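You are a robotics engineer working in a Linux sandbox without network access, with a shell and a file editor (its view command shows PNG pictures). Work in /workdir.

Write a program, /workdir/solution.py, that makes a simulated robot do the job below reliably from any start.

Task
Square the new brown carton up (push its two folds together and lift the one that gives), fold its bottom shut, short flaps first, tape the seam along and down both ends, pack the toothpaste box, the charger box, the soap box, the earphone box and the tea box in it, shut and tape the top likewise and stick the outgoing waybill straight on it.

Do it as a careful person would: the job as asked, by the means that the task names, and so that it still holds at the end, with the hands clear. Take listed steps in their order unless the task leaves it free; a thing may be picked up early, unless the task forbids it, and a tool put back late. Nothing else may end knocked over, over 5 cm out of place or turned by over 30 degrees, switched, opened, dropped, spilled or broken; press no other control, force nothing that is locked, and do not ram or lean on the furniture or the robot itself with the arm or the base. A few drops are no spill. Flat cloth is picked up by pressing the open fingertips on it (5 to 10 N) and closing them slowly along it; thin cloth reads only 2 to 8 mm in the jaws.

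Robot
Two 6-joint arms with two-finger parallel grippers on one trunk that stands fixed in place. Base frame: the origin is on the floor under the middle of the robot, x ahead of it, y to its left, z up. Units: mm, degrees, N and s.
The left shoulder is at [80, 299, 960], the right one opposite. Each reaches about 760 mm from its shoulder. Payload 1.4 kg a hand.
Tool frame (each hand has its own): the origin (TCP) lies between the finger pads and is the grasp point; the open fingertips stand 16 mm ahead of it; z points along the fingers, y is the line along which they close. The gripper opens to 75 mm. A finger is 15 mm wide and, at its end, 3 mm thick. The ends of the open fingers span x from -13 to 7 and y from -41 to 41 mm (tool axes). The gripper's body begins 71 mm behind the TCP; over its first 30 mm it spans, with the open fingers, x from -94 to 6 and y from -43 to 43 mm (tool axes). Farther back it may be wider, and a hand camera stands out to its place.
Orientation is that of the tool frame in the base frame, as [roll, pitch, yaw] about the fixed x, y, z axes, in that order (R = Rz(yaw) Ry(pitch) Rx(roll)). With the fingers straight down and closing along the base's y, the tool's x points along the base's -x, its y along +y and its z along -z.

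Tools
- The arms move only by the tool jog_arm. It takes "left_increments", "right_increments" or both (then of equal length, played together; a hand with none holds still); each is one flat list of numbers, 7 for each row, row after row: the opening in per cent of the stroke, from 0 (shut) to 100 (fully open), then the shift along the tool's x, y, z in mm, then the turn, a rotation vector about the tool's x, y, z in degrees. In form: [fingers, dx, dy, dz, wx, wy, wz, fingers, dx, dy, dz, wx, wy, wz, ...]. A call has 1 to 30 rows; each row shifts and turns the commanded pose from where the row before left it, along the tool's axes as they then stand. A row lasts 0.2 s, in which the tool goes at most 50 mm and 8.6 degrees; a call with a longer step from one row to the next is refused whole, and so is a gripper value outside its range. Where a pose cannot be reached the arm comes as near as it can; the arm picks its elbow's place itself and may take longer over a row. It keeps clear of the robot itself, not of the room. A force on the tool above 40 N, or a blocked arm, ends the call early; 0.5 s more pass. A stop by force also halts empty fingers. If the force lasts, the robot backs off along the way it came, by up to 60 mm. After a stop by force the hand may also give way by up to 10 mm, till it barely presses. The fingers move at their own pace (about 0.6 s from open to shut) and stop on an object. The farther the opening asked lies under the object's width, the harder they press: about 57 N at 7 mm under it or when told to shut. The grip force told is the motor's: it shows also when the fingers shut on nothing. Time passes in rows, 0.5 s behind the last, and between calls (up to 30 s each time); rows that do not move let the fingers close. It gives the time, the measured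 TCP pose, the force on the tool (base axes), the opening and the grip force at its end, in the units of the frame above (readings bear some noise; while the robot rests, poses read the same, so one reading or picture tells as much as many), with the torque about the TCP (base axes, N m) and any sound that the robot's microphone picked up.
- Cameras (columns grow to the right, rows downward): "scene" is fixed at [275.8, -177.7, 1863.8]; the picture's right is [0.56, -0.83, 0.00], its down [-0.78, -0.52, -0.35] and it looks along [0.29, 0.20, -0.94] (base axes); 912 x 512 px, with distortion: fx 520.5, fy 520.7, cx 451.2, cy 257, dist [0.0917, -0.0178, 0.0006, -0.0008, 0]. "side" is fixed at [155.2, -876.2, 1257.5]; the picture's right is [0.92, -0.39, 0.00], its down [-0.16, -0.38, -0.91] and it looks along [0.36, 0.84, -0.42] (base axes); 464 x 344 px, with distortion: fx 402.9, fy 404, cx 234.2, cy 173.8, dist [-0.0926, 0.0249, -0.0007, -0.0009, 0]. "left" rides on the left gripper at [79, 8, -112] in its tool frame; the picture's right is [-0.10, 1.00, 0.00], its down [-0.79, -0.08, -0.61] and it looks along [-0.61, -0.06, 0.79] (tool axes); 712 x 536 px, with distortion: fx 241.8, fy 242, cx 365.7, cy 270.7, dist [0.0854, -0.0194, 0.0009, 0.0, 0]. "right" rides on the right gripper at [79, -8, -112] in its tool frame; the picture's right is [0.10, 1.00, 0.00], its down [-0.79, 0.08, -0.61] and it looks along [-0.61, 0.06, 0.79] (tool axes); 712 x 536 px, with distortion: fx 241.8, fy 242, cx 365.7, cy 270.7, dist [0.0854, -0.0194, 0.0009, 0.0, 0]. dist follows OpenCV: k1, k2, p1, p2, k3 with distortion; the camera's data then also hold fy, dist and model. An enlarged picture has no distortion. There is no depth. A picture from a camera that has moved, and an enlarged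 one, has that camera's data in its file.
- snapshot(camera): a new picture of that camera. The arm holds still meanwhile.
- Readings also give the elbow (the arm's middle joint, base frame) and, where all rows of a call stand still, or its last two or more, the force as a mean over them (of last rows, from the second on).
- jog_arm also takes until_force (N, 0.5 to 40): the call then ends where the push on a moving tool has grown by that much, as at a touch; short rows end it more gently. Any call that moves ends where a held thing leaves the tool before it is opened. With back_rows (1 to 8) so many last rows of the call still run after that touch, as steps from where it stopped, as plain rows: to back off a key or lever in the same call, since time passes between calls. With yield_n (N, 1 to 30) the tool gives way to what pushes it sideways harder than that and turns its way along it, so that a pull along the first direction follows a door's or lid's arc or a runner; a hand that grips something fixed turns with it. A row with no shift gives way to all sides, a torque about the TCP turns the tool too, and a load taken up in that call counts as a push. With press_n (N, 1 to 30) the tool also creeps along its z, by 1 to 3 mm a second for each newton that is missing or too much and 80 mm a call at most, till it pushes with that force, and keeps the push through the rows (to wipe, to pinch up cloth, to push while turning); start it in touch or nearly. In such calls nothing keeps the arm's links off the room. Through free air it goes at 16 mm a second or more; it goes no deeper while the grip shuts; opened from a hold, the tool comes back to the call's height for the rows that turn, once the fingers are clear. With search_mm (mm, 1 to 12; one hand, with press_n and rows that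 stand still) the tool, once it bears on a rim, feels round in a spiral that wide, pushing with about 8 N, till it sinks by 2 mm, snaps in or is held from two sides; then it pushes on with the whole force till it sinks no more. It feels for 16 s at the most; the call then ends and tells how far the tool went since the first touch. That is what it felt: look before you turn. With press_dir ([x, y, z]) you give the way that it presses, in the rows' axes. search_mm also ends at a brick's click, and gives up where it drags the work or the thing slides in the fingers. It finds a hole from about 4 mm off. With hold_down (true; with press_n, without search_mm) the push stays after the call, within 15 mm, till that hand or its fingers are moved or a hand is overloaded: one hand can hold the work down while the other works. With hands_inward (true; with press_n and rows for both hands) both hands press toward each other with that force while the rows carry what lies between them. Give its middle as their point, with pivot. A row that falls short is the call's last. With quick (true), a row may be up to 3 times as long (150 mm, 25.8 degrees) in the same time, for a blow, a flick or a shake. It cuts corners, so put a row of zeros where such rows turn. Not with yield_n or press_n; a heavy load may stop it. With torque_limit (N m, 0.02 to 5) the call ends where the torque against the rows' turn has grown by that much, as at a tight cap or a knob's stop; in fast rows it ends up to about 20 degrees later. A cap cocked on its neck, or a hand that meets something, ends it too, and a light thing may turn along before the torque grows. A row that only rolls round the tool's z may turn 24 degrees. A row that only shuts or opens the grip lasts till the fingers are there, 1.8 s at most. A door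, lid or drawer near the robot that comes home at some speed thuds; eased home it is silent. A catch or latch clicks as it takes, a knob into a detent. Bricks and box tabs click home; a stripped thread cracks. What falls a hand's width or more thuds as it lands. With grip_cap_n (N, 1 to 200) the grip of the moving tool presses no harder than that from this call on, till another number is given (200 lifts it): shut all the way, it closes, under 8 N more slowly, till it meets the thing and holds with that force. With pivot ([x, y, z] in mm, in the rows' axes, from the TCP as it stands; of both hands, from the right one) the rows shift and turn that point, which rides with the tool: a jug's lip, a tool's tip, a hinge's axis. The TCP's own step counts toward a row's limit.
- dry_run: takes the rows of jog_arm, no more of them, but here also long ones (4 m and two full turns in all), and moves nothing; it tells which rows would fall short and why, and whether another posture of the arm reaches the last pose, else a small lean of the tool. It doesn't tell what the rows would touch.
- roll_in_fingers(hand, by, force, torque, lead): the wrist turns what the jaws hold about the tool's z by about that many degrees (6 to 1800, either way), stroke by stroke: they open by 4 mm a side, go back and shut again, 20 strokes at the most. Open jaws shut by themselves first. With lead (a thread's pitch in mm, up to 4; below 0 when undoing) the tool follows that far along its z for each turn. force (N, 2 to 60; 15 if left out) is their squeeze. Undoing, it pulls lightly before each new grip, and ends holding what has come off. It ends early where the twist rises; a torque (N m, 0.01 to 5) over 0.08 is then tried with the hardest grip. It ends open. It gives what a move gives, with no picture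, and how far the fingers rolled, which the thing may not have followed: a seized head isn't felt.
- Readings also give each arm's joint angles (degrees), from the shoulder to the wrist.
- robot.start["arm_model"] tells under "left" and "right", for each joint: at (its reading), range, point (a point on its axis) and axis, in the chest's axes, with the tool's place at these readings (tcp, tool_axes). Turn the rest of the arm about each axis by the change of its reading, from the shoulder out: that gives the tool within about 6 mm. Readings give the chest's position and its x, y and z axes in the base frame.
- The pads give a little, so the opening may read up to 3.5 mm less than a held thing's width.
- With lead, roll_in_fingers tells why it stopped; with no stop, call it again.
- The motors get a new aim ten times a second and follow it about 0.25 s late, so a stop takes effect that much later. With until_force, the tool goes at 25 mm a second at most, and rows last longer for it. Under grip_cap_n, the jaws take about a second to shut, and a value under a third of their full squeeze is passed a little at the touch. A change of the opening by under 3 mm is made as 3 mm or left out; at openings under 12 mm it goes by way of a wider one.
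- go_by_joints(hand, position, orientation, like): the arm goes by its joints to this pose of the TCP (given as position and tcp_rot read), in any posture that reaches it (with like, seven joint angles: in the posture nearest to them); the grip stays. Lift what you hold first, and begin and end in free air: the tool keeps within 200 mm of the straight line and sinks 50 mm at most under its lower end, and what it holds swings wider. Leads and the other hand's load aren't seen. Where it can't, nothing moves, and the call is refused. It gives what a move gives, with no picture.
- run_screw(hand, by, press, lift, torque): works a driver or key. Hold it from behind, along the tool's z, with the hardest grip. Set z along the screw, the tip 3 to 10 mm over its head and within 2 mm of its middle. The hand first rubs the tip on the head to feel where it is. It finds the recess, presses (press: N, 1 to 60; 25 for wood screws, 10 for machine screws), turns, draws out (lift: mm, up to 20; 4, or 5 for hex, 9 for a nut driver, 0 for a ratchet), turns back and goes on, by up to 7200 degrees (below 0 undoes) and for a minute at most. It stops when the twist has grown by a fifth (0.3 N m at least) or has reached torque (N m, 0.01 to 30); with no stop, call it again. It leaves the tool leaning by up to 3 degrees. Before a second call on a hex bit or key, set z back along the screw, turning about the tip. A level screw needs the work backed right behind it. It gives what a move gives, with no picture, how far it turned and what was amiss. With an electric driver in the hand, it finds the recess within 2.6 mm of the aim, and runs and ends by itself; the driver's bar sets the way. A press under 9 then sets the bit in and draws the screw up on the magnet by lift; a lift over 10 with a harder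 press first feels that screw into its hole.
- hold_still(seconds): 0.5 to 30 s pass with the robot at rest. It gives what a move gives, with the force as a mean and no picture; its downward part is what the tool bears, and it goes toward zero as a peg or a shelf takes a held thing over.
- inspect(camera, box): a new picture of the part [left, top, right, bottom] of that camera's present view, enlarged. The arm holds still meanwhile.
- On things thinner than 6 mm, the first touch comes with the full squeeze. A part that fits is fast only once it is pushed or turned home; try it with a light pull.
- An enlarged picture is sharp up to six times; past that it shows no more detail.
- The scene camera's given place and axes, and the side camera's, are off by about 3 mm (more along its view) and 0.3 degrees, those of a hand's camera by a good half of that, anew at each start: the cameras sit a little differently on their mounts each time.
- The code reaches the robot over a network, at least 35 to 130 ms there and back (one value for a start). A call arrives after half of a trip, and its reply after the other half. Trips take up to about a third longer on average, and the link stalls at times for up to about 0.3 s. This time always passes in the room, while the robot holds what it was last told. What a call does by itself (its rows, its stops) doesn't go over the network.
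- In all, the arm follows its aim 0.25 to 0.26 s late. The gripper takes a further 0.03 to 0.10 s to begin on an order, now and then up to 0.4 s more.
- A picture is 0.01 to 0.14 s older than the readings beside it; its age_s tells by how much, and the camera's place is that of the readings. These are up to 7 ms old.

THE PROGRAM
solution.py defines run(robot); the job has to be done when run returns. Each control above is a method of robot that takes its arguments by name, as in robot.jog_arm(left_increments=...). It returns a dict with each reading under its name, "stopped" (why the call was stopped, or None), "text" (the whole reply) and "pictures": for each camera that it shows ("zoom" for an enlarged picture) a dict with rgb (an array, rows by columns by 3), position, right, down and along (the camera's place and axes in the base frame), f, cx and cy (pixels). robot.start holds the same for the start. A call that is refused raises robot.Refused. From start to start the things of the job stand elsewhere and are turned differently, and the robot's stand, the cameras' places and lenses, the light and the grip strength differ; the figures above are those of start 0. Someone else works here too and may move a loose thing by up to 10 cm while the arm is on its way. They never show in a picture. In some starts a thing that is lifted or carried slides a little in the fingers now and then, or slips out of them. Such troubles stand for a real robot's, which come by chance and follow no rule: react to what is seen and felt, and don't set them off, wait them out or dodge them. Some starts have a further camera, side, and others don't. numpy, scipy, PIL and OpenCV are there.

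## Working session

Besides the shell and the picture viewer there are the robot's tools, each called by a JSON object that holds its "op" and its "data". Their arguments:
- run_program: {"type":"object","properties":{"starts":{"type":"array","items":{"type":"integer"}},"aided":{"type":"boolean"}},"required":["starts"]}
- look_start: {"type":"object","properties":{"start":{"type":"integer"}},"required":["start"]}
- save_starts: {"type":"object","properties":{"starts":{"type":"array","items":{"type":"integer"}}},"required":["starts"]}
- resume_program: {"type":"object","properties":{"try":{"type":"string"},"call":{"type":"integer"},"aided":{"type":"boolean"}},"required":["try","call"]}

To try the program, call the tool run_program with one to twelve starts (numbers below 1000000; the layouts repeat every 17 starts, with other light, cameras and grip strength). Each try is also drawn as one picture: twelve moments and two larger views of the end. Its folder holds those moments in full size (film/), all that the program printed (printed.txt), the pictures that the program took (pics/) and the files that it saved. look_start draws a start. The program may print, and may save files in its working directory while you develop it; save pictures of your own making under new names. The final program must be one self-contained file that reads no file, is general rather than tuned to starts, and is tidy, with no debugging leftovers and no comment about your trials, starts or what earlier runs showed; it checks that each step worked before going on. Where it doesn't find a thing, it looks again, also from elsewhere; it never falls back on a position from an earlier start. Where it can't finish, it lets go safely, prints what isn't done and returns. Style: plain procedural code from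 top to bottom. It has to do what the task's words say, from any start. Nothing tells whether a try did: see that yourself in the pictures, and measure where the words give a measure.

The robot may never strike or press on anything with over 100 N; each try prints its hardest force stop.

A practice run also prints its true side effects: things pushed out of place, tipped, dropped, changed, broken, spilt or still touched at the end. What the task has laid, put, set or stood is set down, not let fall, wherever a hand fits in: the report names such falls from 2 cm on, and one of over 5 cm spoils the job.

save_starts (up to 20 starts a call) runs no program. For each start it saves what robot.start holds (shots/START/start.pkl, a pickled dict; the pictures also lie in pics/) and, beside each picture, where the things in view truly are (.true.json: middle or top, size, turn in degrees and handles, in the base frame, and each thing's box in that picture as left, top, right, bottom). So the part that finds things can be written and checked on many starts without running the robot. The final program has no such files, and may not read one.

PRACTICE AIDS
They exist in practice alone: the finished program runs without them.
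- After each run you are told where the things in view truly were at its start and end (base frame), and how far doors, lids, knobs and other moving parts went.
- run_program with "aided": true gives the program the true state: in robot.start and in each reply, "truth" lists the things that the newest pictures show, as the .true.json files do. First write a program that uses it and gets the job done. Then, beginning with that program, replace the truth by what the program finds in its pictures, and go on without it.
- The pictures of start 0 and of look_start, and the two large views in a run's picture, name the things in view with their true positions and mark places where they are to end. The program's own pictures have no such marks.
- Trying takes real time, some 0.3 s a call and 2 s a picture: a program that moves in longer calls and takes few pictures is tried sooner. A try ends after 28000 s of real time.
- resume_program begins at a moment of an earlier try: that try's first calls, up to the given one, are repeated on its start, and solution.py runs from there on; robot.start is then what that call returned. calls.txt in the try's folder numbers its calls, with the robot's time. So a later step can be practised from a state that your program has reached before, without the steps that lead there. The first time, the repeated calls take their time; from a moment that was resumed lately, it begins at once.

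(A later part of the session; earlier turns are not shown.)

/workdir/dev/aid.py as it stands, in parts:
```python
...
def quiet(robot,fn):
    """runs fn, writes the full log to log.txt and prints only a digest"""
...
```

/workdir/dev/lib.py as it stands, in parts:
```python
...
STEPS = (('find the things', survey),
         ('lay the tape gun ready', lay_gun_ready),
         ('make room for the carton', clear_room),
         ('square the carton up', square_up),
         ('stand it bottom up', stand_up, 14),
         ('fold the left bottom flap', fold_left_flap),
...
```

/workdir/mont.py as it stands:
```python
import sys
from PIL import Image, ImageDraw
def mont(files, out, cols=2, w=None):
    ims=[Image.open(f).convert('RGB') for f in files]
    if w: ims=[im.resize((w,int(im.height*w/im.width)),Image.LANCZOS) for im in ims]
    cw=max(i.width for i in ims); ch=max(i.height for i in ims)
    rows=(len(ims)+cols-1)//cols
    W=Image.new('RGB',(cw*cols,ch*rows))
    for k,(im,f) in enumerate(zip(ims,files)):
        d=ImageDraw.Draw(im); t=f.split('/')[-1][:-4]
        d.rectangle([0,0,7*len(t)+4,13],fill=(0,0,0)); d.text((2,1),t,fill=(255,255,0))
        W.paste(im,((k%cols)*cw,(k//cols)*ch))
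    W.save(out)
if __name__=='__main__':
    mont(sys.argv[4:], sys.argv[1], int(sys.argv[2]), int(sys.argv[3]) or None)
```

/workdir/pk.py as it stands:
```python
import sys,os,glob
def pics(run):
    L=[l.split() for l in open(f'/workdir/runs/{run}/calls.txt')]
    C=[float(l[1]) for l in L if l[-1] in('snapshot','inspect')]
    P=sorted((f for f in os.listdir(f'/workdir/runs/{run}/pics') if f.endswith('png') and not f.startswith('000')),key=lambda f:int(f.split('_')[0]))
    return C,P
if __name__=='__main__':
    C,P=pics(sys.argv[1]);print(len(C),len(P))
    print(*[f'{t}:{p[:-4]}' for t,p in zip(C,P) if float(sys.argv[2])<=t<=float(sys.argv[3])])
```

```bash
cd /workdir && P=runs/158_start241/pics; python mont.py view/m.png 3 520 $P/746_left.png $P/763_left.png $P/796_zoom.png $P/799_left.png $P/802_left.png $P/811_left.png $P/813_scene.png $P/828_left.png $P/831_left.png; sed -n '790,815p' runs/158_start241/calls.txt | tr '\n' ';'
```

```text
790 1226.3 s jog_arm;791 1227.1 s jog_arm;792 1228.8 s jog_arm;793 1231.4 s jog_arm;794 1232.6 s hold_still;795 1232.8 s snapshot;796 1236.6 s jog_arm;797 1236.7 s snapshot;798 1238.6 s jog_arm;799 1239.8 s hold_still;800 1239.9 s snapshot;801 1240.8 s jog_arm;802 1242.0 s hold_still;803 1242.1 s snapshot;804 1245.0 s jog_arm;805 1246.2 s hold_still;806 1246.3 s snapshot;807 1251.3 s jog_arm;808 1252.6 s hold_still;809 1252.7 s snapshot;810 1259.5 s jog_arm;811 1260.8 s jog_arm;812 1262.0 s hold_still;813 1262.1 s snapshot;814 1262.2 s snapshot;815 1264.0 s jog_arm;
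```

View /workdir/view/m.png

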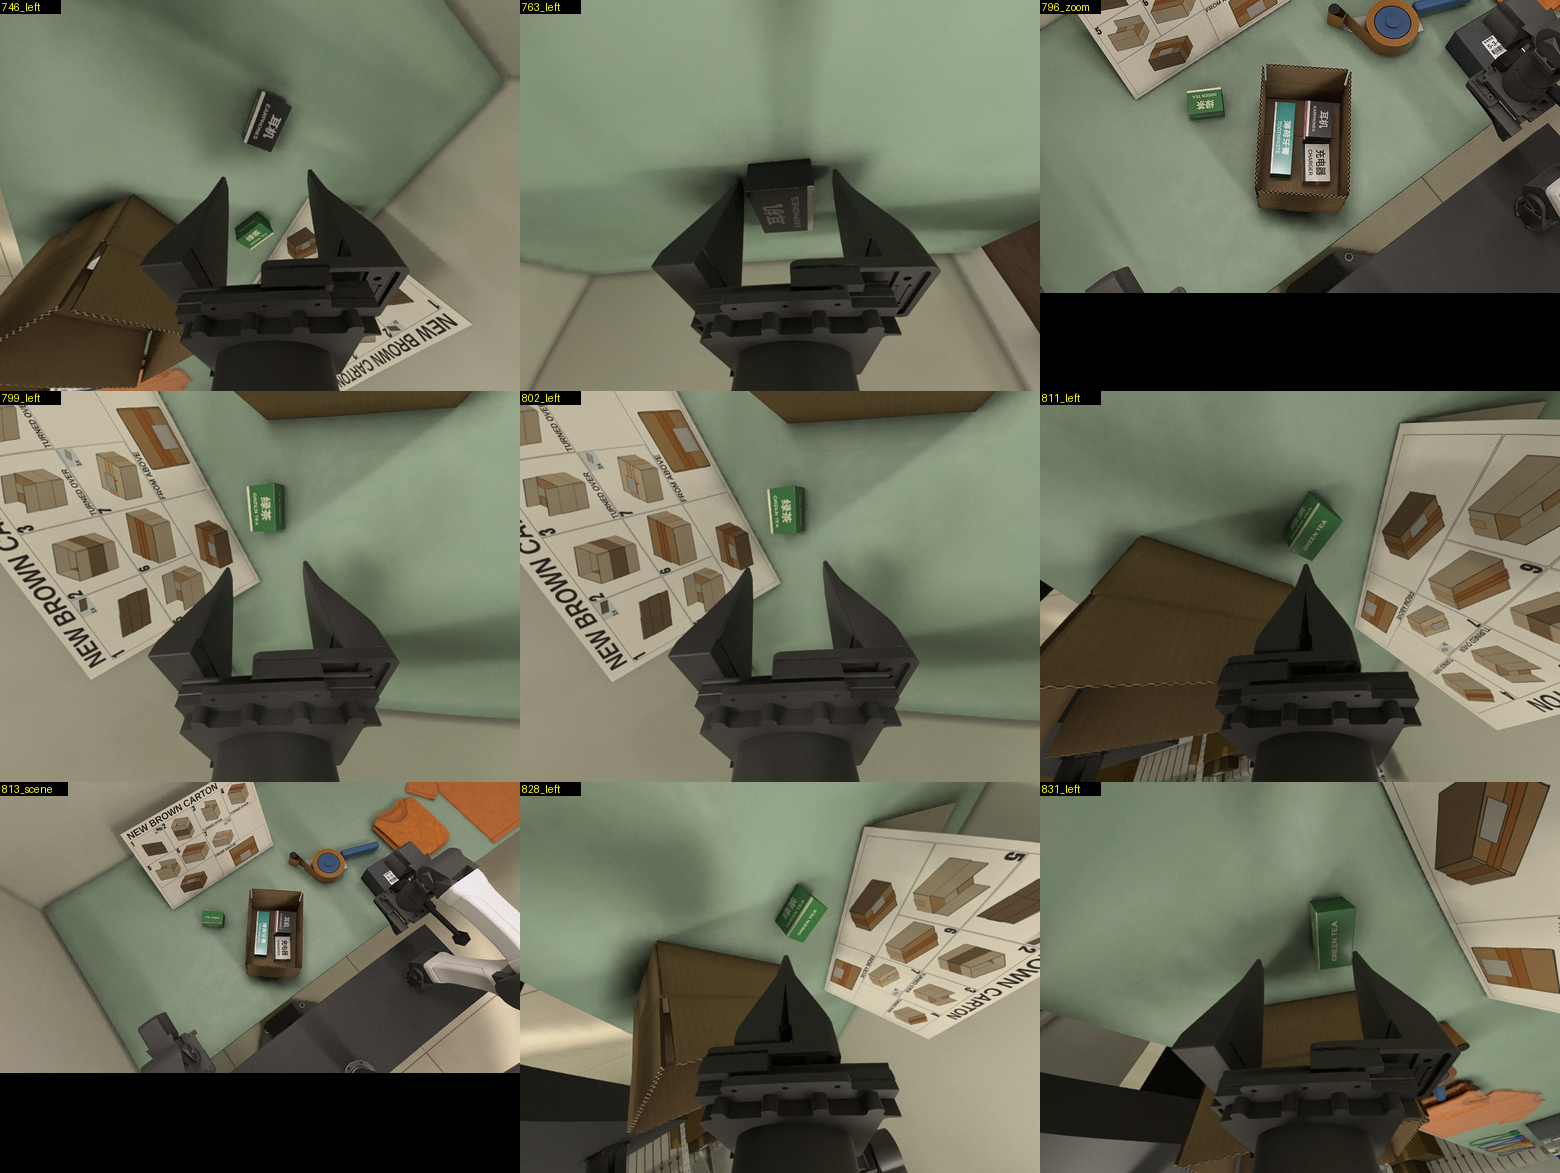

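```bash
cd /workdir && cat full.py res.py dev/aid.py | head -220; grep -l "drag a box" runs/1[3-5]*/log.txt | wc -l; ls -d runs/1[3-5]*/log.txt | wc -l; grep -h -A4 "drag a box" runs/1[3-5]*/log.txt | cut -c1-140 | head -80
```

```text
import sys; sys.path.insert(0,'/workdir/dev')
from aid import *
def run(robot):
    quiet(robot,lambda:lib.run(robot))
# res.py RUN STEP -> writes solution.py that resumes the job at that step, prints the call number
import sys,re
run,k=sys.argv[1],int(sys.argv[2]);last=sys.argv[3] if len(sys.argv)>3 else '99'
open('/workdir/solution.py','w').write(f'''import sys; sys.path.insert(0,'/workdir/dev')
from aid import *
def run(robot):
    restore(robot,'{run}/s{k}');lib.STEPS=STEPS[:{last}]
    quiet(robot,lambda:lib.run(robot,{k}))
''')
t=float(re.findall(r'saved s%d at ([\d.]+)'%k,open(f'/workdir/runs/{run}/log.txt').read())[-1])
L=[l.split() for l in open(f'/workdir/runs/{run}/calls.txt')]
print([' '.join(l) for l in L if abs(float(l[1])-t)<0.06])
from lib import *
import lib, pickle, time
from PIL import Image
np.set_printoptions(precision=1,suppress=True,linewidth=170)
ERR16={'left':np.array([0.02,0.13,0.12,-0.37,-0.12,-0.43,-2.,0.09,-0.53]),'right':np.array([0.43,0.36,-0.42,0.25,0.94,-1.0,0.32,0.8,0.])}
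TR={}
def truths(cams=('scene','side')):
    seen={}
    for c in cams:
        try: seen.update({t['name']:t for t in STATE['robot'].snapshot(camera=c)['truth']})
        except STATE['robot'].Refused: pass
    TR.update(seen);return seen
def true_carton():
    """in the frame whose z points to the bottom end (or the top, once STATE['flipped']), x towards the left wall"""
    t=truths();n='new brown carton';get=lambda s:t.get((n+' '+s).strip())
    sides=['left','right','back','front']
    P=[get('left wall'),get('right wall'),get('back wall'),get('')]+[get(f'{s} {e} flap') for e in('bottom','top') for s in sides]
    old=STATE.get('true flaps',np.zeros(8));fl=np.array([p['now'] if p else o for p,o in zip(P[4:],old)]);STATE['true flaps']=fl
    th=P[0]['now'] if P[0] else P[1]['now'] if P[1] else 180-P[2]['now'] if P[2] else STATE.get('true corner',90.);STATE['true corner']=th
    # x to the left wall, z to the bottom: y points from the back wall to the front wall
    order=[0,1,3,2];P=[P[4*j+i] for j in range(3) for i in order];fl=fl[[0,1,3,2,4,5,7,6]]
    C=np.array([b[0] for b in panels(carton(np.eye(4),th,fl))]);k=[i for i,p in enumerate(P) if p]
    A=C[k];B=np.array([P[i]['centre'] for i in k])
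    R=Rotation.align_vectors(B-B.mean(0),A-A.mean(0))[0].as_matrix();T=pose(B.mean(0)-R@A.mean(0),R)
    if STATE.get('flipped'):T=T@pose([0,0,0],rot(X,180));th=180-th;fl=fl[[4,5,7,6,0,1,3,2]]
    return carton(T,th,fl)
def report(tag):
    if 'truth' not in STATE['reply']:return print(tag,*[off_aim(h).round().astype(int) for h in HANDS])
    try:b=true_carton()
    except Exception as e:return print(tag,'no truth')
    T=b['pose']
    print(tag,'th',round(b['corner'],1),T[:3,3].round().astype(int),'az %.0f'%heading(T[:3,0]),'xz %.0f'%(100*T[2,0]),'Z',(T[:3,2]*100).round().astype(int),'fl',b['flaps'][:4].round().astype(int),*[off_aim(h).round().astype(int) for h in HANDS],'give',*[int(np.linalg.norm(ARM[h]['sent'][:3,3]-reading(h)[:3,3])) for h in HANDS],*debug_sounds())
    return b
def fake_find():
    b=report('seen');T=b['pose'];az=heading(T[:3,0]);R=rot(Z,-az)@T[:3,:3]
    a=np.degrees(np.arctan2(R[2,1],R[1,1]));STATE['carton']=set_down(b,T[:2,3],rot(Z,az)@rot(X,90*round(a/90)));return STATE['carton']
def hook():
    lib.report=report;lib.save=save;lib.debug_gun=debug_gun;lib.debug_inside=lambda:'truth' in STATE['reply'] and inside()
def debug_gun(grip,a,b):
    t='-'
    if 'truth' in STATE['reply']:
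        C=inv(true_carton()['pose']);g=TR.get('blue tape gun');c,h=xf(C,g['centre'])[1]-1,xf(C,g['handles'][0])[1]
        t='roll %.0f roller %.0f'%(h+(c-h)*1.3,h+(c-h)*2.45)
    print('  aside',a,round(b,2),'| seen y %.0f'%(a+xf(inv(STATE['carton']['pose'])@where('right')@inv(grip),ROLLER)[1]),'true',t)
def save(name='state'):
    STATE.pop('last views',None)
    for v in STATE['whole'].values():v.pop('tint',None)
    pickle.dump((ARM,THINGS,{k:v for k,v in STATE.items() if k not in('robot','reply')}),open(name+'.pkl','wb'));print('saved',name,'at',STATE['reply']['clock'])
def restore(robot,path):
    begin(robot);hook();a,t,s=pickle.load(open('/workdir/runs/'+path+'.pkl','rb'));ARM.update(a);THINGS.update(t);STATE.update(s)
    for h in HANDS:ARM[h].setdefault('lag',np.zeros(6))
def _proj(c,P):
    q=(np.atleast_2d(P)-c['position'])@np.array([c['right'],c['down'],c['along']]).T
    return q[:,:2]/q[:,2:]*c['f']+[c['cx'],c['cy']]
def shots(name,P,r=200,cams=('side',)):
    for cam in cams:
        c=STATE.setdefault('cams',{}).get(cam)
        if c is None:c=STATE['cams'][cam]=STATE['robot'].snapshot(camera=cam)['pictures'][cam]
        u=_proj(c,P)[0];k=r*c['f']/np.linalg.norm(np.array(P)-c['position']);H,W=c['rgb'].shape[:2]
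        p=STATE['robot'].inspect(camera=cam,box=[int(v) for v in(max(0,u[0]-k),max(0,u[1]-k),min(W,u[0]+k),min(H,u[1]+k))])['pictures']['zoom']
        Image.fromarray(p['rgb']).save(f'{name}_{cam}.png')
def check_things():
    tr=truths();o=[]
    for n,T in THINGS.items():
        k={'gun':'blue tape gun','feeder':'outgoing waybill'}.get(n,n);at={'gun':[93.9,16.4,0],'feeder':[-36,0,0]}.get(n,[0,0,0])
        if k in tr:o+=[n[:5],np.r_[(xf(T,at)-tr[k]['centre'])[:2],wrap(heading(T[:,0])-tr[k]['yaw']-90*(n=='feeder'),180)].round().astype(int)]
    print(*o)
def check_gun(grip):
    g=truths(('scene','side','right')).get('blue tape gun');G=where('right')@inv(grip)
    if g:print('   gun true-model (gun axes)',G[:3,:3].T@(g['centre']-xf(G,[93.9,16.4,29])),g.get('tilt'))
def snap(name,cam):
    Image.fromarray(STATE['robot'].snapshot(camera=cam)['pictures'][cam]['rgb']).save(name+'.png')
def ends(tag='',hands=(('left',1),('right',-1))):
    C=STATE['carton']['pose']
    for hand,s in hands:
        target=xf(C,[112*s,0,20])
        turns=[lean(heading(-s*C[:3,0])+o,t,sp) for o in range(-60,61,15) for t in (30,40,50,60,70) for sp in range(-180,180,30)]
        poses=np.array([placed(target-d*R@SIGHT,R,CAMERA_AT) for R in turns for d in (200,240)])
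        sc=rate(hand,poses[:,None],surroundings(),75)
        k=np.argmax(np.minimum(sc,10)+20*((poses[:,:3,:3]@SIGHT)@(-s*C[:3,0])))
        travel(hand,poses[k],surroundings(),100);wait(.6)
        shots(tag+'end',target,110,(hand,));park(hand)
def fix_things(names=None,limit=30):
    tr=truths()
    for n in names or BOXES:
        if n in tr and n in THINGS and np.linalg.norm(THINGS[n][:2,3]-tr[n]['centre'][:2])>limit:
            THINGS[n]=pose([*tr[n]['centre'][:2],TABLE],rot(Z,tr[n]['yaw']));print('fixed',n)
def inside():
    b=true_carton();tr=truths(('scene','left'));C=inv(b['pose'])
    print('inside',*[(n[:3],(xf(C,tr[n]['centre'])+[0,0,47]).round().astype(int).tolist(),round(wrap(tr[n]['yaw']-heading(b['pose'][:3,0]),180)),tr[n].get('tilt')) for n in BOXES if n in tr and n not in THINGS])
def lab(tag,cams=('scene',),hand='right'):
    t=truths(('scene','side','right')).get('outgoing waybill')
    print(tag,t and (t['centre'],t['yaw'],t.get('tilt'),t['foot_top_z']),'gap',finger_gap('right'),off_aim('right').round(1),*debug_sounds())
    shots(tag,t['centre'] if t else xf(where('right'),[0,0,40]),100,cams)
    if hand:shots2(tag,hand,t['centre'] if t else xf(where('right'),[0,0,40]))
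def shots2(tag,hand,P):
    v=look(hand,np.array(P,float),90);Image.fromarray(v['rgb']).save(tag+'_hand.png')
lib.lab=lab

import builtins,io
def quiet(robot,fn):
    """runs fn, writes the full log to log.txt and prints only a digest"""
    hook();f=open('log.txt','w',buffering=1);L=[]
    def pr(*a,**k):
        b=io.StringIO();builtins.print(*a,file=b,**k);t=b.getvalue();f.write(t);L.append(t)
    lib.print=pr;globals()['print']=pr
    import sys
    tf=open('trace.txt','w',buffering=1);send0=lib.send
    def send(tracks,*a,**k):
        ok=None
        try:send0(tracks,*a,**k);ok=True
        finally:note_trace(tracks,ok)
    def note_trace(tracks,ok):
        fr=sys._getframe(2);names=[]
        while fr and len(names)<3:
            if fr.f_code.co_name not in('<lambda>','run'):names.append(fr.f_code.co_name)
            fr=fr.f_back
        r=STATE['reply']
        tf.write('%.1f %s %s\n'%(r['clock'],'<'.join(names),' | '.join('%s at %s off %s give %d F %s gap %.1f dq %s'%(h[0],xf(where(h),ARM[h]['point']).round().astype(int),off_aim(h).round().astype(int),np.linalg.norm(ARM[h]['sent'][:3,3]-reading(h)[:3,3]),np.round(r[h+'_contact_force']).astype(int),finger_gap(h),(posture(h,ARM[h]['sent'])-joints(h)).round().astype(int)) for h in tracks)+('' if ok else ' CUT')))
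    lib.send=send
    try:fn()
    except Exception:
        import traceback;pr(traceback.format_exc())
    finally:
        steps=[l for l in L if l.startswith('STEP')]
        builtins.print(steps[-1].strip() if steps else '','| cuts',sum(l.startswith('cut short') for l in L),'retries',sum(l.startswith('again') for l in L),'|',L[-1].split('Not done')[0][-400:])
20
58
drag a box 68 7
press on a box 30 33
  near tea box 0.68 [ 2. -2.] -1
  near tea box 0.67 [ 1. -3.] 1
fetch a box 10 (0, 123)
--
drag a box 68 24
press on a box 30 33
  near charger box 0.66 [6. 6.] 1
  near charger box 0.66 [1. 0.] -1
fetch a box 11 (0, 123)
--
drag a box 68 6
press on a box 30 33
  near charger box 0.67 [ 8. -6.] -1
  near charger box 0.67 [-1. -3.] 1
fetch a box 9 (0, 134)
--
drag a box 68 22
press on a box 29 36
  near soap box 0.67 [ 6. -5.] -2
  near soap box 0.67 [-0. -3.] 1
fetch a box 12 (0, 157)
--
drag a box 68 0
press on a box 30 1
  near tea box 0.64 [-3.  2.] -2
  near tea box 0.63 [0. 0.] 1
fetch a box 14 (0, 94)
--
drag a box 66 25
press on a box 19 68
  near charger box 0.67 [16. 52.] 1
  near charger box 0.67 [-2.  5.] -1
drag a box 68 24
press on a box 27 37
  near charger box 0.67 [9. 3.] 1
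  near charger box 0.66 [0. 3.] 1
fetch a box 12 (0, 102)
--
drag a box 52 16
press on a box 7 50
  near toothpaste box 0.66 [-1. -5.] 0
  near toothpaste box 0.64 [-1. -0.] -1
fetch a box 10 (0, 103)
--
drag a box 49 0
press on a box 7 50
  near toothpaste box 0.67 [-4. -3.] 1
  near toothpaste box 0.67 [ 1. -0.] -1
fetch a box 10 (0, 89)
--
drag a box 68 24
press on a box 30 33
  near charger box 0.66 [7. 4.] -1
  near charger box 0.66 [-0.  1.] 1
fetch a box 11 (0, 123)
--
drag a box 68 3
press on a box 30 0
  near tea box 0.56 [ 8. -3.] 1
  near tea box 0.57 [ 0. -1.] -3
fetch a box 13 (0, 108)
--
drag a box 68 25
press on a box 30 33
  near charger box 0.67 [8. 3.] -1
  near charger box 0.67 [-1. -0.] 0
fetch a box 9 (0, 111)
--
drag a box 47 0
press on a box 8 50
  near toothpaste box 0.67 [-11.  -5.] -1
  near toothpaste box 0.66 [-0. -1.] 0
fetch a box 7 (0, 76)
--
drag a box 68 6
press on a box 30 10
  near tea box 0.61 [10. -5.] 0
  near tea box 0.59 [-0.  1.] 0
```

```bash
cd /workdir && cat > solution.py <<'E'
import sys; sys.path.insert(0,'/workdir/dev')
from aid import *
def run(robot):
    lib.STEPS=STEPS[:16];lib.attempt=lambda step,*a:step(*a)
    quiet(robot,lambda:lib.run(robot))
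E
grep -h -B1 -A3 "drag_nearer" runs/15[57]_*/trace.txt | cut -c1-170 | head -60
```

```text
866.3 travel<look_from<find_thing l at [611 428 875] off [3 0 1] give 4 F [2 0 1] gap 49.6
877.1 travel<drag_nearer<bring_near l at [656 474 815] off [1 2 6] give 7 F [-3 -2  1] gap 0.0
877.9 settle<drag_nearer<bring_near l at [654 470 806] off [ 0 -2 -3] give 7 F [0 1 0] gap 0.0
878.8 settle<drag_nearer<bring_near l at [658 474 813] off [4 2 4] give 4 F [-9 -4  1] gap 0.0
879.6 settle<drag_nearer<bring_near l at [660 476 815] off [5 3 6] give 1 F [8 4 0] gap 0.0
880.3 settle<drag_nearer<bring_near l at [649 470 799] off [ -5  -2 -10] give 8 F [ 6  2 -1] gap 0.0
882.1 follow<drag_nearer<bring_near l at [656 474 787] off [ 1  1 11] give 72 F [ 0  1 11] gap 0.0
886.6 follow<drag_nearer<bring_near l at [634 392 811] off [-1 -3 -7] give 13 F [ 0  0 -2] gap 0.0
888.0 travel<look_from<find_thing l at [551 401 904] off [-3  0 -4] give 5 F [ 7  1 -1] gap 0.0
890.3 travel<look_from<find_thing l at [561 404 910] off [-1  1  3] give 6 F [-5 -2 -1] gap 0.0
893.3 travel<pick<bring_near l at [642 399 850] off [-1  2  3] give 9 F [-3  0  1] gap 75.1
--
776.0 travel<look_from<find_thing l at [231 344 881] off [-1 -1 -2] give 1 F [ 4  0 -1] gap 0.0
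779.3 travel<drag_nearer<bring_near l at [202 379 810] off [ 1 -1  1] give 2 F [4 0 0] gap 0.0
780.1 settle<drag_nearer<bring_near l at [198 379 807] off [-2 -1 -2] give 3 F [-2 -2  2] gap 0.0
781.0 settle<drag_nearer<bring_near l at [201 380 809] off [0 0 0] give 6 F [ 3  1 -2] gap 0.0
782.7 follow<drag_nearer<bring_near l at [194 377 781] off [-7 -3  5] give 14 F [-3 -2 22] gap 0.0
786.1 follow<drag_nearer<bring_near l at [239 400 809] off [-1 -2 -2] give 5 F [ 2  2 -2] gap 0.0
787.5 travel<look_from<find_thing l at [262 360 880] off [-1 -1 -2] give 3 F [-4  2 -2] gap 0.0
790.0 travel<look_from<find_thing l at [253 355 882] off [-1  0  0] give 5 F [4 2 1] gap 0.0
797.1 travel<pick<bring_near l at [230 396 845] off [ 1  0 -2] give 4 F [-2 -2  0] gap 75.0
--
1114.1 travel<look_from<find_thing l at [542 131 943] off [-1  4 -3] give 6 F [-10   1  -3] gap 59.4
1120.8 travel<drag_nearer<bring_near l at [599  42 820] off [ 4 -1  5] give 7 F [0 0 1] gap 0.0
1121.5 settle<drag_nearer<bring_near l at [594  45 815] off [0 2 0] give 9 F [ 5 -3  1] gap 0.0
1122.3 settle<drag_nearer<bring_near l at [593  43 813] off [-2  0 -2] give 11 F [1 0 2] gap 0.0
1123.1 settle<drag_nearer<bring_near l at [595  42 812] off [ 1 -1 -3] give 4 F [-8  4 -1] gap 0.0
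1123.9 settle<drag_nearer<bring_near l at [596  42 811] off [ 2 -1 -4] give 4 F [10 -3  0] gap 0.0
1125.7 follow<drag_nearer<bring_near l at [591  44 794] off [-4  1 12] give 58 F [-5  2 14] gap 0.0
1129.3 follow<drag_nearer<bring_near l at [570  82 815] off [-3 -1 -9] give 16 F [-7  2 -2] gap 0.0
1132.2 travel<look_from<find_thing l at [542  85 883] off [-4  3 -9] give 5 F [-10   6  -3] gap 0.0
1135.9 travel<look_from<find_thing l at [545 144 911] off [ 0  1 -3] give 7 F [ 4 -1  1] gap 0.0
1140.6 travel<pick<bring_near l at [580  82 847] off [-3  3 -1] give 4 F [-6  3 -1] gap 74.9
--
1134.4 travel<look_from<find_thing l at [589 350 945] off [4 2 1] give 4 F [-3  0 -1] gap 59.4
1144.2 travel<drag_nearer<bring_near l at [680 399 822] off [6 4 7] give 9 F [-9 -3  2] gap 0.0
1145.0 settle<drag_nearer<bring_near l at [675 395 812] off [ 1  0 -3] give 8 F [ 3  1 -2] gap 0.0
1145.9 settle<drag_nearer<bring_near l at [676 395 816] off [ 2 -1  1] give 11 F [ 2  0 -1] gap 0.0
1146.7 settle<drag_nearer<bring_near l at [678 396 818] off [5 1 3] give 11 F [4 0 0] gap 0.0
1147.8 settle<drag_nearer<bring_near l at [676 395 816] off [2 0 1] give 10 F [-2  0 -1] gap 0.0
1149.6 follow<drag_nearer<bring_near l at [673 396 789] off [-1  0  7] give 51 F [0 0 8] gap 0.0
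1153.1 follow<drag_nearer<bring_near l at [632 401 823] off [3 4 4] give 13 F [ 1  0 -3] gap 0.0
1154.8 travel<look_from<find_thing l at [548 405 907] off [ 1  1 -3] give 8 F [ 4  0 -2] gap 0.0
1157.3 travel<look_from<find_thing l at [555 409 912] off [1 2 1] give 5 F [-6 -3 -1] gap 0.0
1161.5 travel<pick<bring_near l at [636 404 852] off [2 3 0] give 6 F [-10  -4  -1] gap 75.1
--
863.3 travel<look_from<find_thing l at [617 373 868] off [-1  0  1] give 4 F [ 9 -2  0] gap 49.6
868.0 travel<drag_nearer<bring_near l at [644 446 805] off [-3  1 -4] give 10 F [ 6 -1 -4] gap 0.0
869.0 settle<drag_nearer<bring_near l at [648 445 811] off [2 0 2] give 16 F [ 1  0 -2] gap 0.0
869.7 settle<drag_nearer<bring_near l at [648 445 811] off [1 0 2] give 9 F [ 3  1 -2] gap 0.0
870.6 settle<drag_nearer<bring_near l at [647 444 809] off [0 0 0] give 6 F [ 4  0 -2] gap 0.0
872.3 follow<drag_nearer<bring_near l at [648 445 782] off [1 0 6] give 51 F [-3 -1  6] gap 0.0
876.5 follow<drag_nearer<bring_near l at [624 369 814] off [0 1 2] give 5 F [ 5  0 -3] gap 0.0
878.7 travel<look_from<find_thing l at [571 322 868] off [-1  2 -1] give 11 F [-2  1 -2] gap 0.0
881.0 travel<look_from<find_thing l at [571 322 867] off [-2  2 -3] give 6 F [-5  1  0] gap 0.0
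884.9 travel<pick<bring_near l at [624 369 852] off [-1  1  3] give 8 F [-12  -2  -2] gap 75.2
--
815.2 travel<look_from<find_thing l at [608 425 873] off [-1 -1 -1] give 5 F [-1 -1  1] gap 49.6 dq [ 0  1 -1  0  0 -1]
826.0 travel<drag_nearer<bring_near l at [655 472 814] off [1 1 5] give 7 F [-6 -3  2] gap 0.0 dq [ 0  2 -2  0  0  1]
826.7 settle<drag_nearer<bring_near l at [654 471 807] off [-1  0 -2] give 7 F [-9 -4  1] gap 0.0 dq [ 0  2 -2  1  0  0]
```

{"op": "run_program", "data": {"starts": [241], "aided": true}}

```text
start 241: the program ran to its end; ended at 1350 s after 1074 calls; force stops 0; side effects: none; picture: runs/159_start241/film.png
truly, at the start (base frame, mm): new brown carton middle [364.0, 23.0, 752.0], turned -71.0 degrees; toothpaste box middle [408.0, 337.0, 767.0], turned 174.0 degrees; new brown carton inside top [322.0, 9.0, 828.0], turned -71.0 degrees; charger box middle [341.0, 250.0, 767.0], turned -30.0 degrees; soap box middle [429.0, 431.0, 765.0], turned 87.0 degrees; earphone box middle [642.0, 289.0, 764.0], turned 58.0 degrees; tea box middle [592.0, 41.0, 770.0], turned 61.0 degrees; outgoing waybill middle [311.0, -490.0, 825.0], turned -94.0 degrees; label feeder middle [347.0, -492.0, 787.0], turned -94.0 degrees; new brown carton left wall middle [353.0, 56.0, 758.0], turned to 2.0 degrees (shut 90.0, open 0.0); new brown carton left top flap middle [433.0, 84.0, 758.0], turned to 0.0 degrees (shut 90.0, open 0.0); blue tape gun middle [448.0, -284.0, 779.0], turned 11.0 degrees; new brown carton left bottom flap middle [273.0, 29.0, 758.0], turned to 0.0 degrees (shut 90.0, open 0.0); new brown carton front top flap middle [448.0, 52.0, 752.0], turned to 0.0 degrees (shut 90.0, open 0.0); new brown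 carton right bottom flap middle [344.0, -179.0, 754.0], turned to -0.0 degrees (shut 90.0, open 0.0); new brown carton front bottom flap middle [280.0, -5.0, 752.0], turned to 0.0 degrees (shut 90.0, open 0.0)
truly, at the end (base frame, mm): new brown carton middle [447.0, 6.0, 802.0], turned -39.0 degrees; toothpaste box middle [431.0, -34.0, 774.0], turned 140.0 degrees; new brown carton inside top [399.0, -54.0, 758.0], turned -39.0 degrees; charger box middle [359.0, -60.0, 773.0], turned 144.0 degrees; soap box middle [427.0, -114.0, 772.0], turned -40.0 degrees; earphone box middle [420.0, -111.0, 801.0], turned -39.0 degrees; tea box middle [573.0, -13.0, 775.0], turned 59.0 degrees; outgoing waybill middle [311.0, -490.0, 825.0], turned -94.0 degrees; new brown carton back top flap middle [346.0, -109.0, 891.0], turned to 0.8 degrees (shut 90.0, open 0.0); door lever middle [89.0, 522.0, 1021.0], turned to -0.0 degrees (shut 0.0, open 40.0); new brown carton left top flap middle [309.0, 19.0, 887.0], turned to -1.2 degrees (shut 90.0, open 0.0); new brown carton back wall middle [346.0, -110.0, 802.0], turned to 87.9 degrees (shut 90.0, open 0.0); label feeder middle [347.0, -492.0, 787.0], turned -94.0 degrees; new brown carton left wall middle [310.0, 19.0, 802.0], turned to 92.1 degrees (shut 90.0, open 0.0); new brown carton right top flap middle [483.0, -122.0, 887.0], turned to -0.0 degrees (shut 90.0, open 0.0); new brown carton front top flap middle [447.0, 6.0, 891.0], turned to 0.0 degrees (shut 90.0, open 0.0)
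truly, parts that move: new brown carton left wall turns from 90 (shut) to 0 (open) degrees: 2 at the start, 2 to 108.5 on the way, 92.1 at the end; new brown carton left top flap turns from 90 (shut) to 0 (open) degrees: 0 at the start, -1.2 to 5.6 on the way, -1.2 at the end; new brown carton left bottom flap turns from 90 (shut) to 0 (open) degrees: 0 at the start, -0.8 to 150.2 on the way, 89.8 at the end; new brown carton front top flap turns from 90 (shut) to 0 (open) degrees: 0 at the start, -10.3 to 1.6 on the way, 0 at the end; new brown carton right bottom flap turns from 90 (shut) to 0 (open) degrees: -0 at the start, -0.2 to 145.3 on the way, 89.8 at the end; new brown carton front bottom flap turns from 90 (shut) to 0 (open) degrees: 0 at the start, 0 to 90.3 on the way, 90.1 at the end; door lever turns from 0 (shut) to 40 (open) degrees: -0 at the start, -0 to -0 on the way, -0 at the end; new brown carton back bottom flap turns from 90 (shut) to 0 (open) degrees: 0 at the start, -10.5 to 90.3 on the way, 90 at the end
STEP 15 pack the tea box | cuts 2 retries 3 | Stopped: stopped in row 1 (left hand): the arm was blocked (hand on something outside); the commanded pose is now the measured one.
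```

```bash
cd /workdir && sed -n '/STEP 15/,$p' runs/159_start241/log.txt | cut -c1-170; T=$(grep "saved s15" runs/159_start241/log.txt | awk '{print $4}'); awk -v t=$T '$1>t' runs/159_start241/trace.txt | cut -c1-150 | head -70
```

```text
STEP 15 pack the tea box
  near tea box 0.64 [-1. -3.] 0
  near tea box 0.64 [-0.  1.] 0
drag a box 68 5
press on a box 30 10
  near tea box 0.22 [ -2. -81.] -66
  near tea box 0.62 [-1. -2.] -3
  near tea box 0.65 [2. 3.] 0
drag a box 68 22
press on a box 29 13
  near tea box 0.6 [  6. -19.] -2
  near tea box 0.63 [-2. -3.] 0
drag a box 68 6
press on a box 23 16
  near tea box 0.36 [ 29. -47.] 3
  near tea box 0.61 [-9.  7.] 3
  near tea box 0.61 [2. 2.] 0
fetch a box 0 (0, 98)
  near tea box 0.08 [  52. -104.] -68
again pick
  near tea box 0.25 [-3.  4.] 1
  near tea box 0.61 [-7.  9.] 3
fetch a box 4 (0, 49)
  near tea box 0.27 [ 49. -35.] 2
cut short: 38 stopped in row 1 (left hand): the arm was blocked (hand on something outside); the commanded pose is now the measured one
cut short: 43 ['left hand out of reach, approached as far as the arm can: row 22 (row 22: joint 4 at its end (1 is at the shoulder); short by 22.0 mm and 6.0 degrees)']
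Stopped: stopped in row 1 (left hand): the arm was blocked (hand on something outside); the commanded pose is now the measured one. Not done: pack the tea box
1168.5 travel<look_from<find_thing l at [543 133 945] off [0 2 0] give 7 F [-8  1 -2] gap 59.4 dq [ 1  1 -1 -1  0  1]
1171.0 travel<look_from<find_thing l at [543 129 946] off [1 2 1] give 4 F [2 0 2] gap 59.4 dq [ 1  0  1 -1  0  1]
1177.6 travel<drag_nearer<bring_near l at [598  45 818] off [4 1 3] give 6 F [-11   5   0] gap 0.0 dq [ 1  1  0 -1  1  0]
1178.4 settle<drag_nearer<bring_near l at [589  47 810] off [-5  2 -5] give 8 F [2 0 1] gap 0.0 dq [0 1 0 0 1 0]
1179.2 settle<drag_nearer<bring_near l at [591  45 811] off [-3  0 -4] give 4 F [-10   4  -1] gap 0.0 dq [ 0  1 -1  0  0  0]
1180.0 settle<drag_nearer<bring_near l at [592  46 813] off [-2  2 -2] give 2 F [2 0 0] gap 0.0 dq [ 0  1 -1  1  0  0]
1180.9 settle<drag_nearer<bring_near l at [595  44 816] off [1 0 1] give 5 F [-3  2  0] gap 0.0 dq [ 0  1 -1  0  0  0]
1182.9 follow<drag_nearer<bring_near l at [572  54 754] off [-22   9 -28] give 9 F [-9  4  2] gap 0.0 dq [ 0  2 -1  0  0  0]
1187.0 follow<drag_nearer<bring_near l at [589  87 782] off [-2 -2 -1] give 15 F [ 4 -2 -2] gap 0.0 dq [ 0 -1 -1  1  1  0]
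1190.2 travel<look_from<find_thing l at [489  95 943] off [-1  3 -1] give 4 F [ 6 -4  1] gap 0.0 dq [ 1 -1  1  0  1  0]
1195.4 travel<park<find_thing l at [201 301 995] off [-2  1  1] give 4 F [ 0 -2  1] gap 0.0 dq [ 0 -1  1  0  0  1]
1197.4 travel<look_from<look_round l at [296 337 931] off [0 1 0] give 6 F [-4  2 -1] gap 0.0 dq [ 1  1 -1 -1  1  0]
1200.4 travel<look_from<look_round r at [ 277 -439  930] off [ 0  2 -2] give 4 F [-4  2 -1] gap 52.5 dq [ 0  1  0  0  1 -1]
1205.4 travel<look_from<look_round r at [ 554 -397  959] off [-4 -1 -1] give 4 F [-2  0  0] gap 52.5 dq [ 0  1 -1  0  1  0]
1213.1 travel<look_from<find_thing l at [561  21 878] off [1 1 1] give 6 F [-3  2  1] gap 0.0 dq [ 0  1  0 -1  0  0]
1216.1 travel<look_from<find_thing l at [568  48 910] off [0 0 1] give 4 F [-11   2  -3] gap 0.0 dq [ 0  1  0  0  0 -1]
1223.7 travel<drag_nearer<bring_near l at [609 -24 819] off [3 0 4] give 8 F [-10   5   0] gap 0.0 dq [0 1 0 0 0 0]
1224.5 settle<drag_nearer<bring_near l at [603 -22 810] off [-3  3 -5] give 12 F [ 2 -1  1] gap 0.0 dq [0 1 0 1 1 0]
1225.3 settle<drag_nearer<bring_near l at [600 -22 807] off [-6  3 -8] give 6 F [-8  4  0] gap 0.0 dq [ 0  1 -1  0  1  0]
1226.2 settle<drag_nearer<bring_near l at [603 -24 810] off [-3  1 -5] give 15 F [-7  3 -2] gap 0.0 dq [ 0  0 -2  0  0  0]
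1227.0 settle<drag_nearer<bring_near l at [607 -27 816] off [ 0 -2  1] give 14 F [-6  2  0] gap 0.0 dq [ 0  0 -2  1  0  0]
1228.8 follow<drag_nearer<bring_near l at [608 -28 794] off [ 2 -4 12] give 67 F [ 4 -1 11] gap 0.0 dq [0 4 2 3 1 0]
1233.4 follow<drag_nearer<bring_near l at [546  30 819] off [-1  0 -5] give 15 F [ 0  1 -1] gap 0.0 dq [ 0 -1 -1  1  0  0]
1236.3 travel<look_from<find_thing l at [511 101 912] off [-2  0  0] give 10 F [-4  1 -3] gap 0.0 dq [ 0 -1 -1  0  0  0]
1239.0 travel<look_from<find_thing l at [499 100 942] off [ 0  3 -1] give 9 F [7 0 0] gap 0.0 dq [ 1 -1 -1  1  1  0]
1243.8 travel<drag_nearer<bring_near l at [551   9 816] off [-1  2  1] give 10 F [-3  1  2] gap 0.0 dq [ 0  1  0 -1  1 -1]
1244.6 settle<drag_nearer<bring_near l at [552   6 813] off [ 0  0 -2] give 5 F [-4  3 -1] gap 0.0 dq [ 0  1 -1 -1  0 -1]
1245.4 settle<drag_nearer<bring_near l at [550   6 814] off [-1 -1 -1] give 8 F [ 0  1 -1] gap 0.0 dq [ 0 -1  0  0  0 -1]
1246.2 settle<drag_nearer<bring_near l at [551   7 813] off [-1  0 -2] give 5 F [ 4 -2 -1] gap 0.0 dq [ 0 -1  1 -1  0  0]
1247.1 settle<drag_nearer<bring_near l at [551   7 814] off [ 0  1 -1] give 7 F [ 6 -3 -1] gap 0.0 dq [ 0 -1  0 -1  0  0]
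1248.9 follow<drag_nearer<bring_near l at [528  19 756] off [-23  12 -26] give 20 F [-2  1  8] gap 0.0 dq [0 2 0 0 1 0]
1252.9 follow<drag_nearer<bring_near l at [529  45 781] off [-5 -3 -5] give 15 F [-1  0 -3] gap 0.0 dq [ 0 -1 -1  0  1  0]
1261.8 travel<look_from<find_thing l at [523  90 887] off [-3  0  0] give 6 F [0 1 1] gap 0.0 dq [ 0  1 -1  1  0  0]
1266.5 travel<park<find_thing l at [199 299 995] off [-4 -1  1] give 3 F [ 4 -2  2] gap 0.0 dq [0 0 0 0 1 0]
1268.5 travel<look_from<look_round l at [297 337 929] off [ 1  0 -2] give 5 F [-4  1  0] gap 0.0 dq [ 0  0 -1  0  1  0]
1270.8 travel<look_from<look_round r at [ 557 -388  959] off [-1 -2 -2] give 2 F [-8 -2 -3] gap 52.5 dq [ 0  1 -1  1  0  1]
1275.0 travel<look_from<look_round r at [ 277 -462  928] off [ 1 -1 -2] give 8 F [ 4 -1  0] gap 52.5 dq [ 0 -1  1  1  0  1]
1281.2 travel<look_from<find_thing l at [545  54 881] off [-1  0  0] give 5 F [-9  4 -2] gap 0.0 dq [ 0  1 -2  0  0  0]
1283.7 travel<look_from<find_thing l at [533  61 873] off [-4  0 -8] give 13 F [ 0 -2 -2] gap 0.0 dq [ 0 -1  0  0  0  0]
1288.9 travel<pick<bring_near l at [552  10 852] off [-2  2  1] give 6 F [-9  6 -2] gap 74.9 dq [ 0  2 -2  2  1  1]
1291.5 follow<pick<bring_near l at [552  10 852] off [-2  2  1] give 6 F [-6  4  0] gap 74.9 dq [ 0  2 -2  2  1  0]
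1292.7 travel<look_from<find_thing l at [531  40 886] off [-3  1 -4] give 7 F [-3  1 -2] gap 74.9 dq [ 0 -1  0  1  0  0]
1297.5 travel<park<find_thing l at [201 300 995] off [-2  0  1] give 4 F [ 3 -2  3] gap 74.9 dq [0 0 1 0 1 0]
1299.5 travel<look_from<look_round l at [295 337 930] off [-1  0 -1] give 6 F [-3  0  0] gap 74.9 dq [ 0  1 -1 -1  0 -1]
1303.7 travel<look_from<look_round r at [ 572 -406  914] off [2 0 0] give 3 F [-2  0  1] gap 52.5 dq [0 1 0 0 1 0]
1309.6 travel<look_from<find_thing l at [543  54 882] off [0 3 1] give 8 F [-7  2 -1] gap 74.9 dq [ 1  1 -1  0  0  1]
1317.8 travel<pick<bring_near l at [551   8 859] off [-1  2  1] give 7 F [3 0 0] gap 74.9 dq [0 1 0 0 0 0]
1321.0 follow<reach_round<pick l at [549   8 824] off [-2  2  3] give 8 F [-4  2  1] gap 74.9 dq [ 0  2 -2  1  0  0]
1321.8 settle<reach_round<pick l at [550   7 819] off [-1  1 -2] give 6 F [-8  3  0] gap 74.9 dq [ 0  1 -1  0  0  1]
1322.6 settle<reach_round<pick l at [552   8 820] off [ 1  1 -1] give 4 F [-6  3  0] gap 74.9 dq [ 0  0  0 -1  0  0]
1323.5 settle<reach_round<pick l at [552   5 820] off [ 1 -1 -1] give 4 F [ 6 -1  0] gap 74.9 dq [0 0 0 0 0 0]
1324.3 settle<reach_round<pick l at [548   8 817] off [-3  1 -4] give 6 F [ 8 -3  0] gap 74.9 dq [ 0 -1  0  1  0 -1]
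1327.0 follow<reach_round<pick l at [552   5 795] off [ 0 -1  2] give 9 F [-8  4 -1] gap 74.9 dq [0 1 0 0 1 0]
1328.3 follow<reach_round<pick l at [561   0 795] off [ 9 -7 22] give 31 F [-7  4  5] gap 74.9 dq [ 0  3 -1  1  1  0]
1329.2 settle<reach_round<pick l at [565  -2 793] off [14 -8 20] give 61 F [-1  1  7] gap 74.9 dq [0 4 2 3 1 1]
1330.0 settle<reach_round<pick l at [568  -2 790] off [17 -9 17] give 83 F [ 2 -1 10] gap 74.9 dq [0 5 3 5 2 2]
1331.3 settle<reach_round<pick l at [578 -10 795] off [0 0 0] give 0 F [ 3 -2  0] gap 74.9 dq [0 0 0 0 0 0] CUT
1332.2 follow<recover<quiet l at [575  -8 793] off [-3  2 -1] give 3 F [ 2 -1  0] gap 74.9 dq [ 0  0  0 -1  0  0] | r at [ 574 -405  915] off [1 0 1] 
1333.6 fingers<back_off<recover l at [575  -8 793] off [-3  2 -1] give 3 F [2 1 0] gap 74.9 dq [ 0  0  0 -1  0  0]
1335.0 follow<back_off<recover l at [569  14 811] off [ -9   3 -12] give 21 F [ 9 -4 -1] gap 74.9 dq [-1 -2  1 -3 -1 -1]
1336.2 follow<back_off<recover l at [570  13 836] off [ -9   3 -12] give 20 F [ 9 -3  0] gap 74.9 dq [-1 -2  1 -3 -1 -1]
1337.9 fingers<back_off<recover r at [ 575 -405  915] off [1 1 1] give 4 F [-3 -2 -1] gap 71.6 dq [ 0  1  0 -1  1  0]
1339.3 follow<back_off<recover r at [ 562 -391  944] off [-2  0 -1] give 10 F [-3 -1 -3] gap 71.6 dq [ 0 -1 -1  0  1  0]
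1340.5 follow<back_off<recover r at [ 562 -391  967] off [-2  0 -3] give 2 F [-8 -1 -4] gap 71.6 dq [ 0  1 -1  1  1  0]
1346.4 travel<park<recover l at [ 240  284 1011] off [0 0 0] give 0 F [0 0 0] gap 74.9 dq [0 0 0 0 0 0] CUT
1350.2 travel<park<recover r at [ 205 -300  996] off [2 0 2] give 5 F [3 0 2] gap 71.6 dq [0 0 1 0 0 1]
```

```bash
cd /workdir && python pk.py 159_start241 1160 1335 | tr ' ' '\n' | grep left | tr '\n' ' '; F=$(python pk.py 159_start241 1170 1335 | tail -1 | tr ' ' '\n' | grep left | cut -d: -f2 | sed 's#^#runs/159_start241/pics/#; s#$#.png#'); python mont.py view/m.png 5 330 $F
```

```text
1165.5:987_left 1169.8:990_left 1172.3:993_left 1191.6:1003_left 1198.8:1008_left 1214.5:1017_left 1217.4:1020_left 1237.6:1030_left 1240.3:1033_left 1263.2:1045_left 1269.9:1050_left 1282.5:1059_left 1285.0:1062_left 1290.2:1065_left 1294.0:1070_left 1300.8:1075_left 1310.9:1081_left 1319.2:1084_left 1325.6:1092_left 
```

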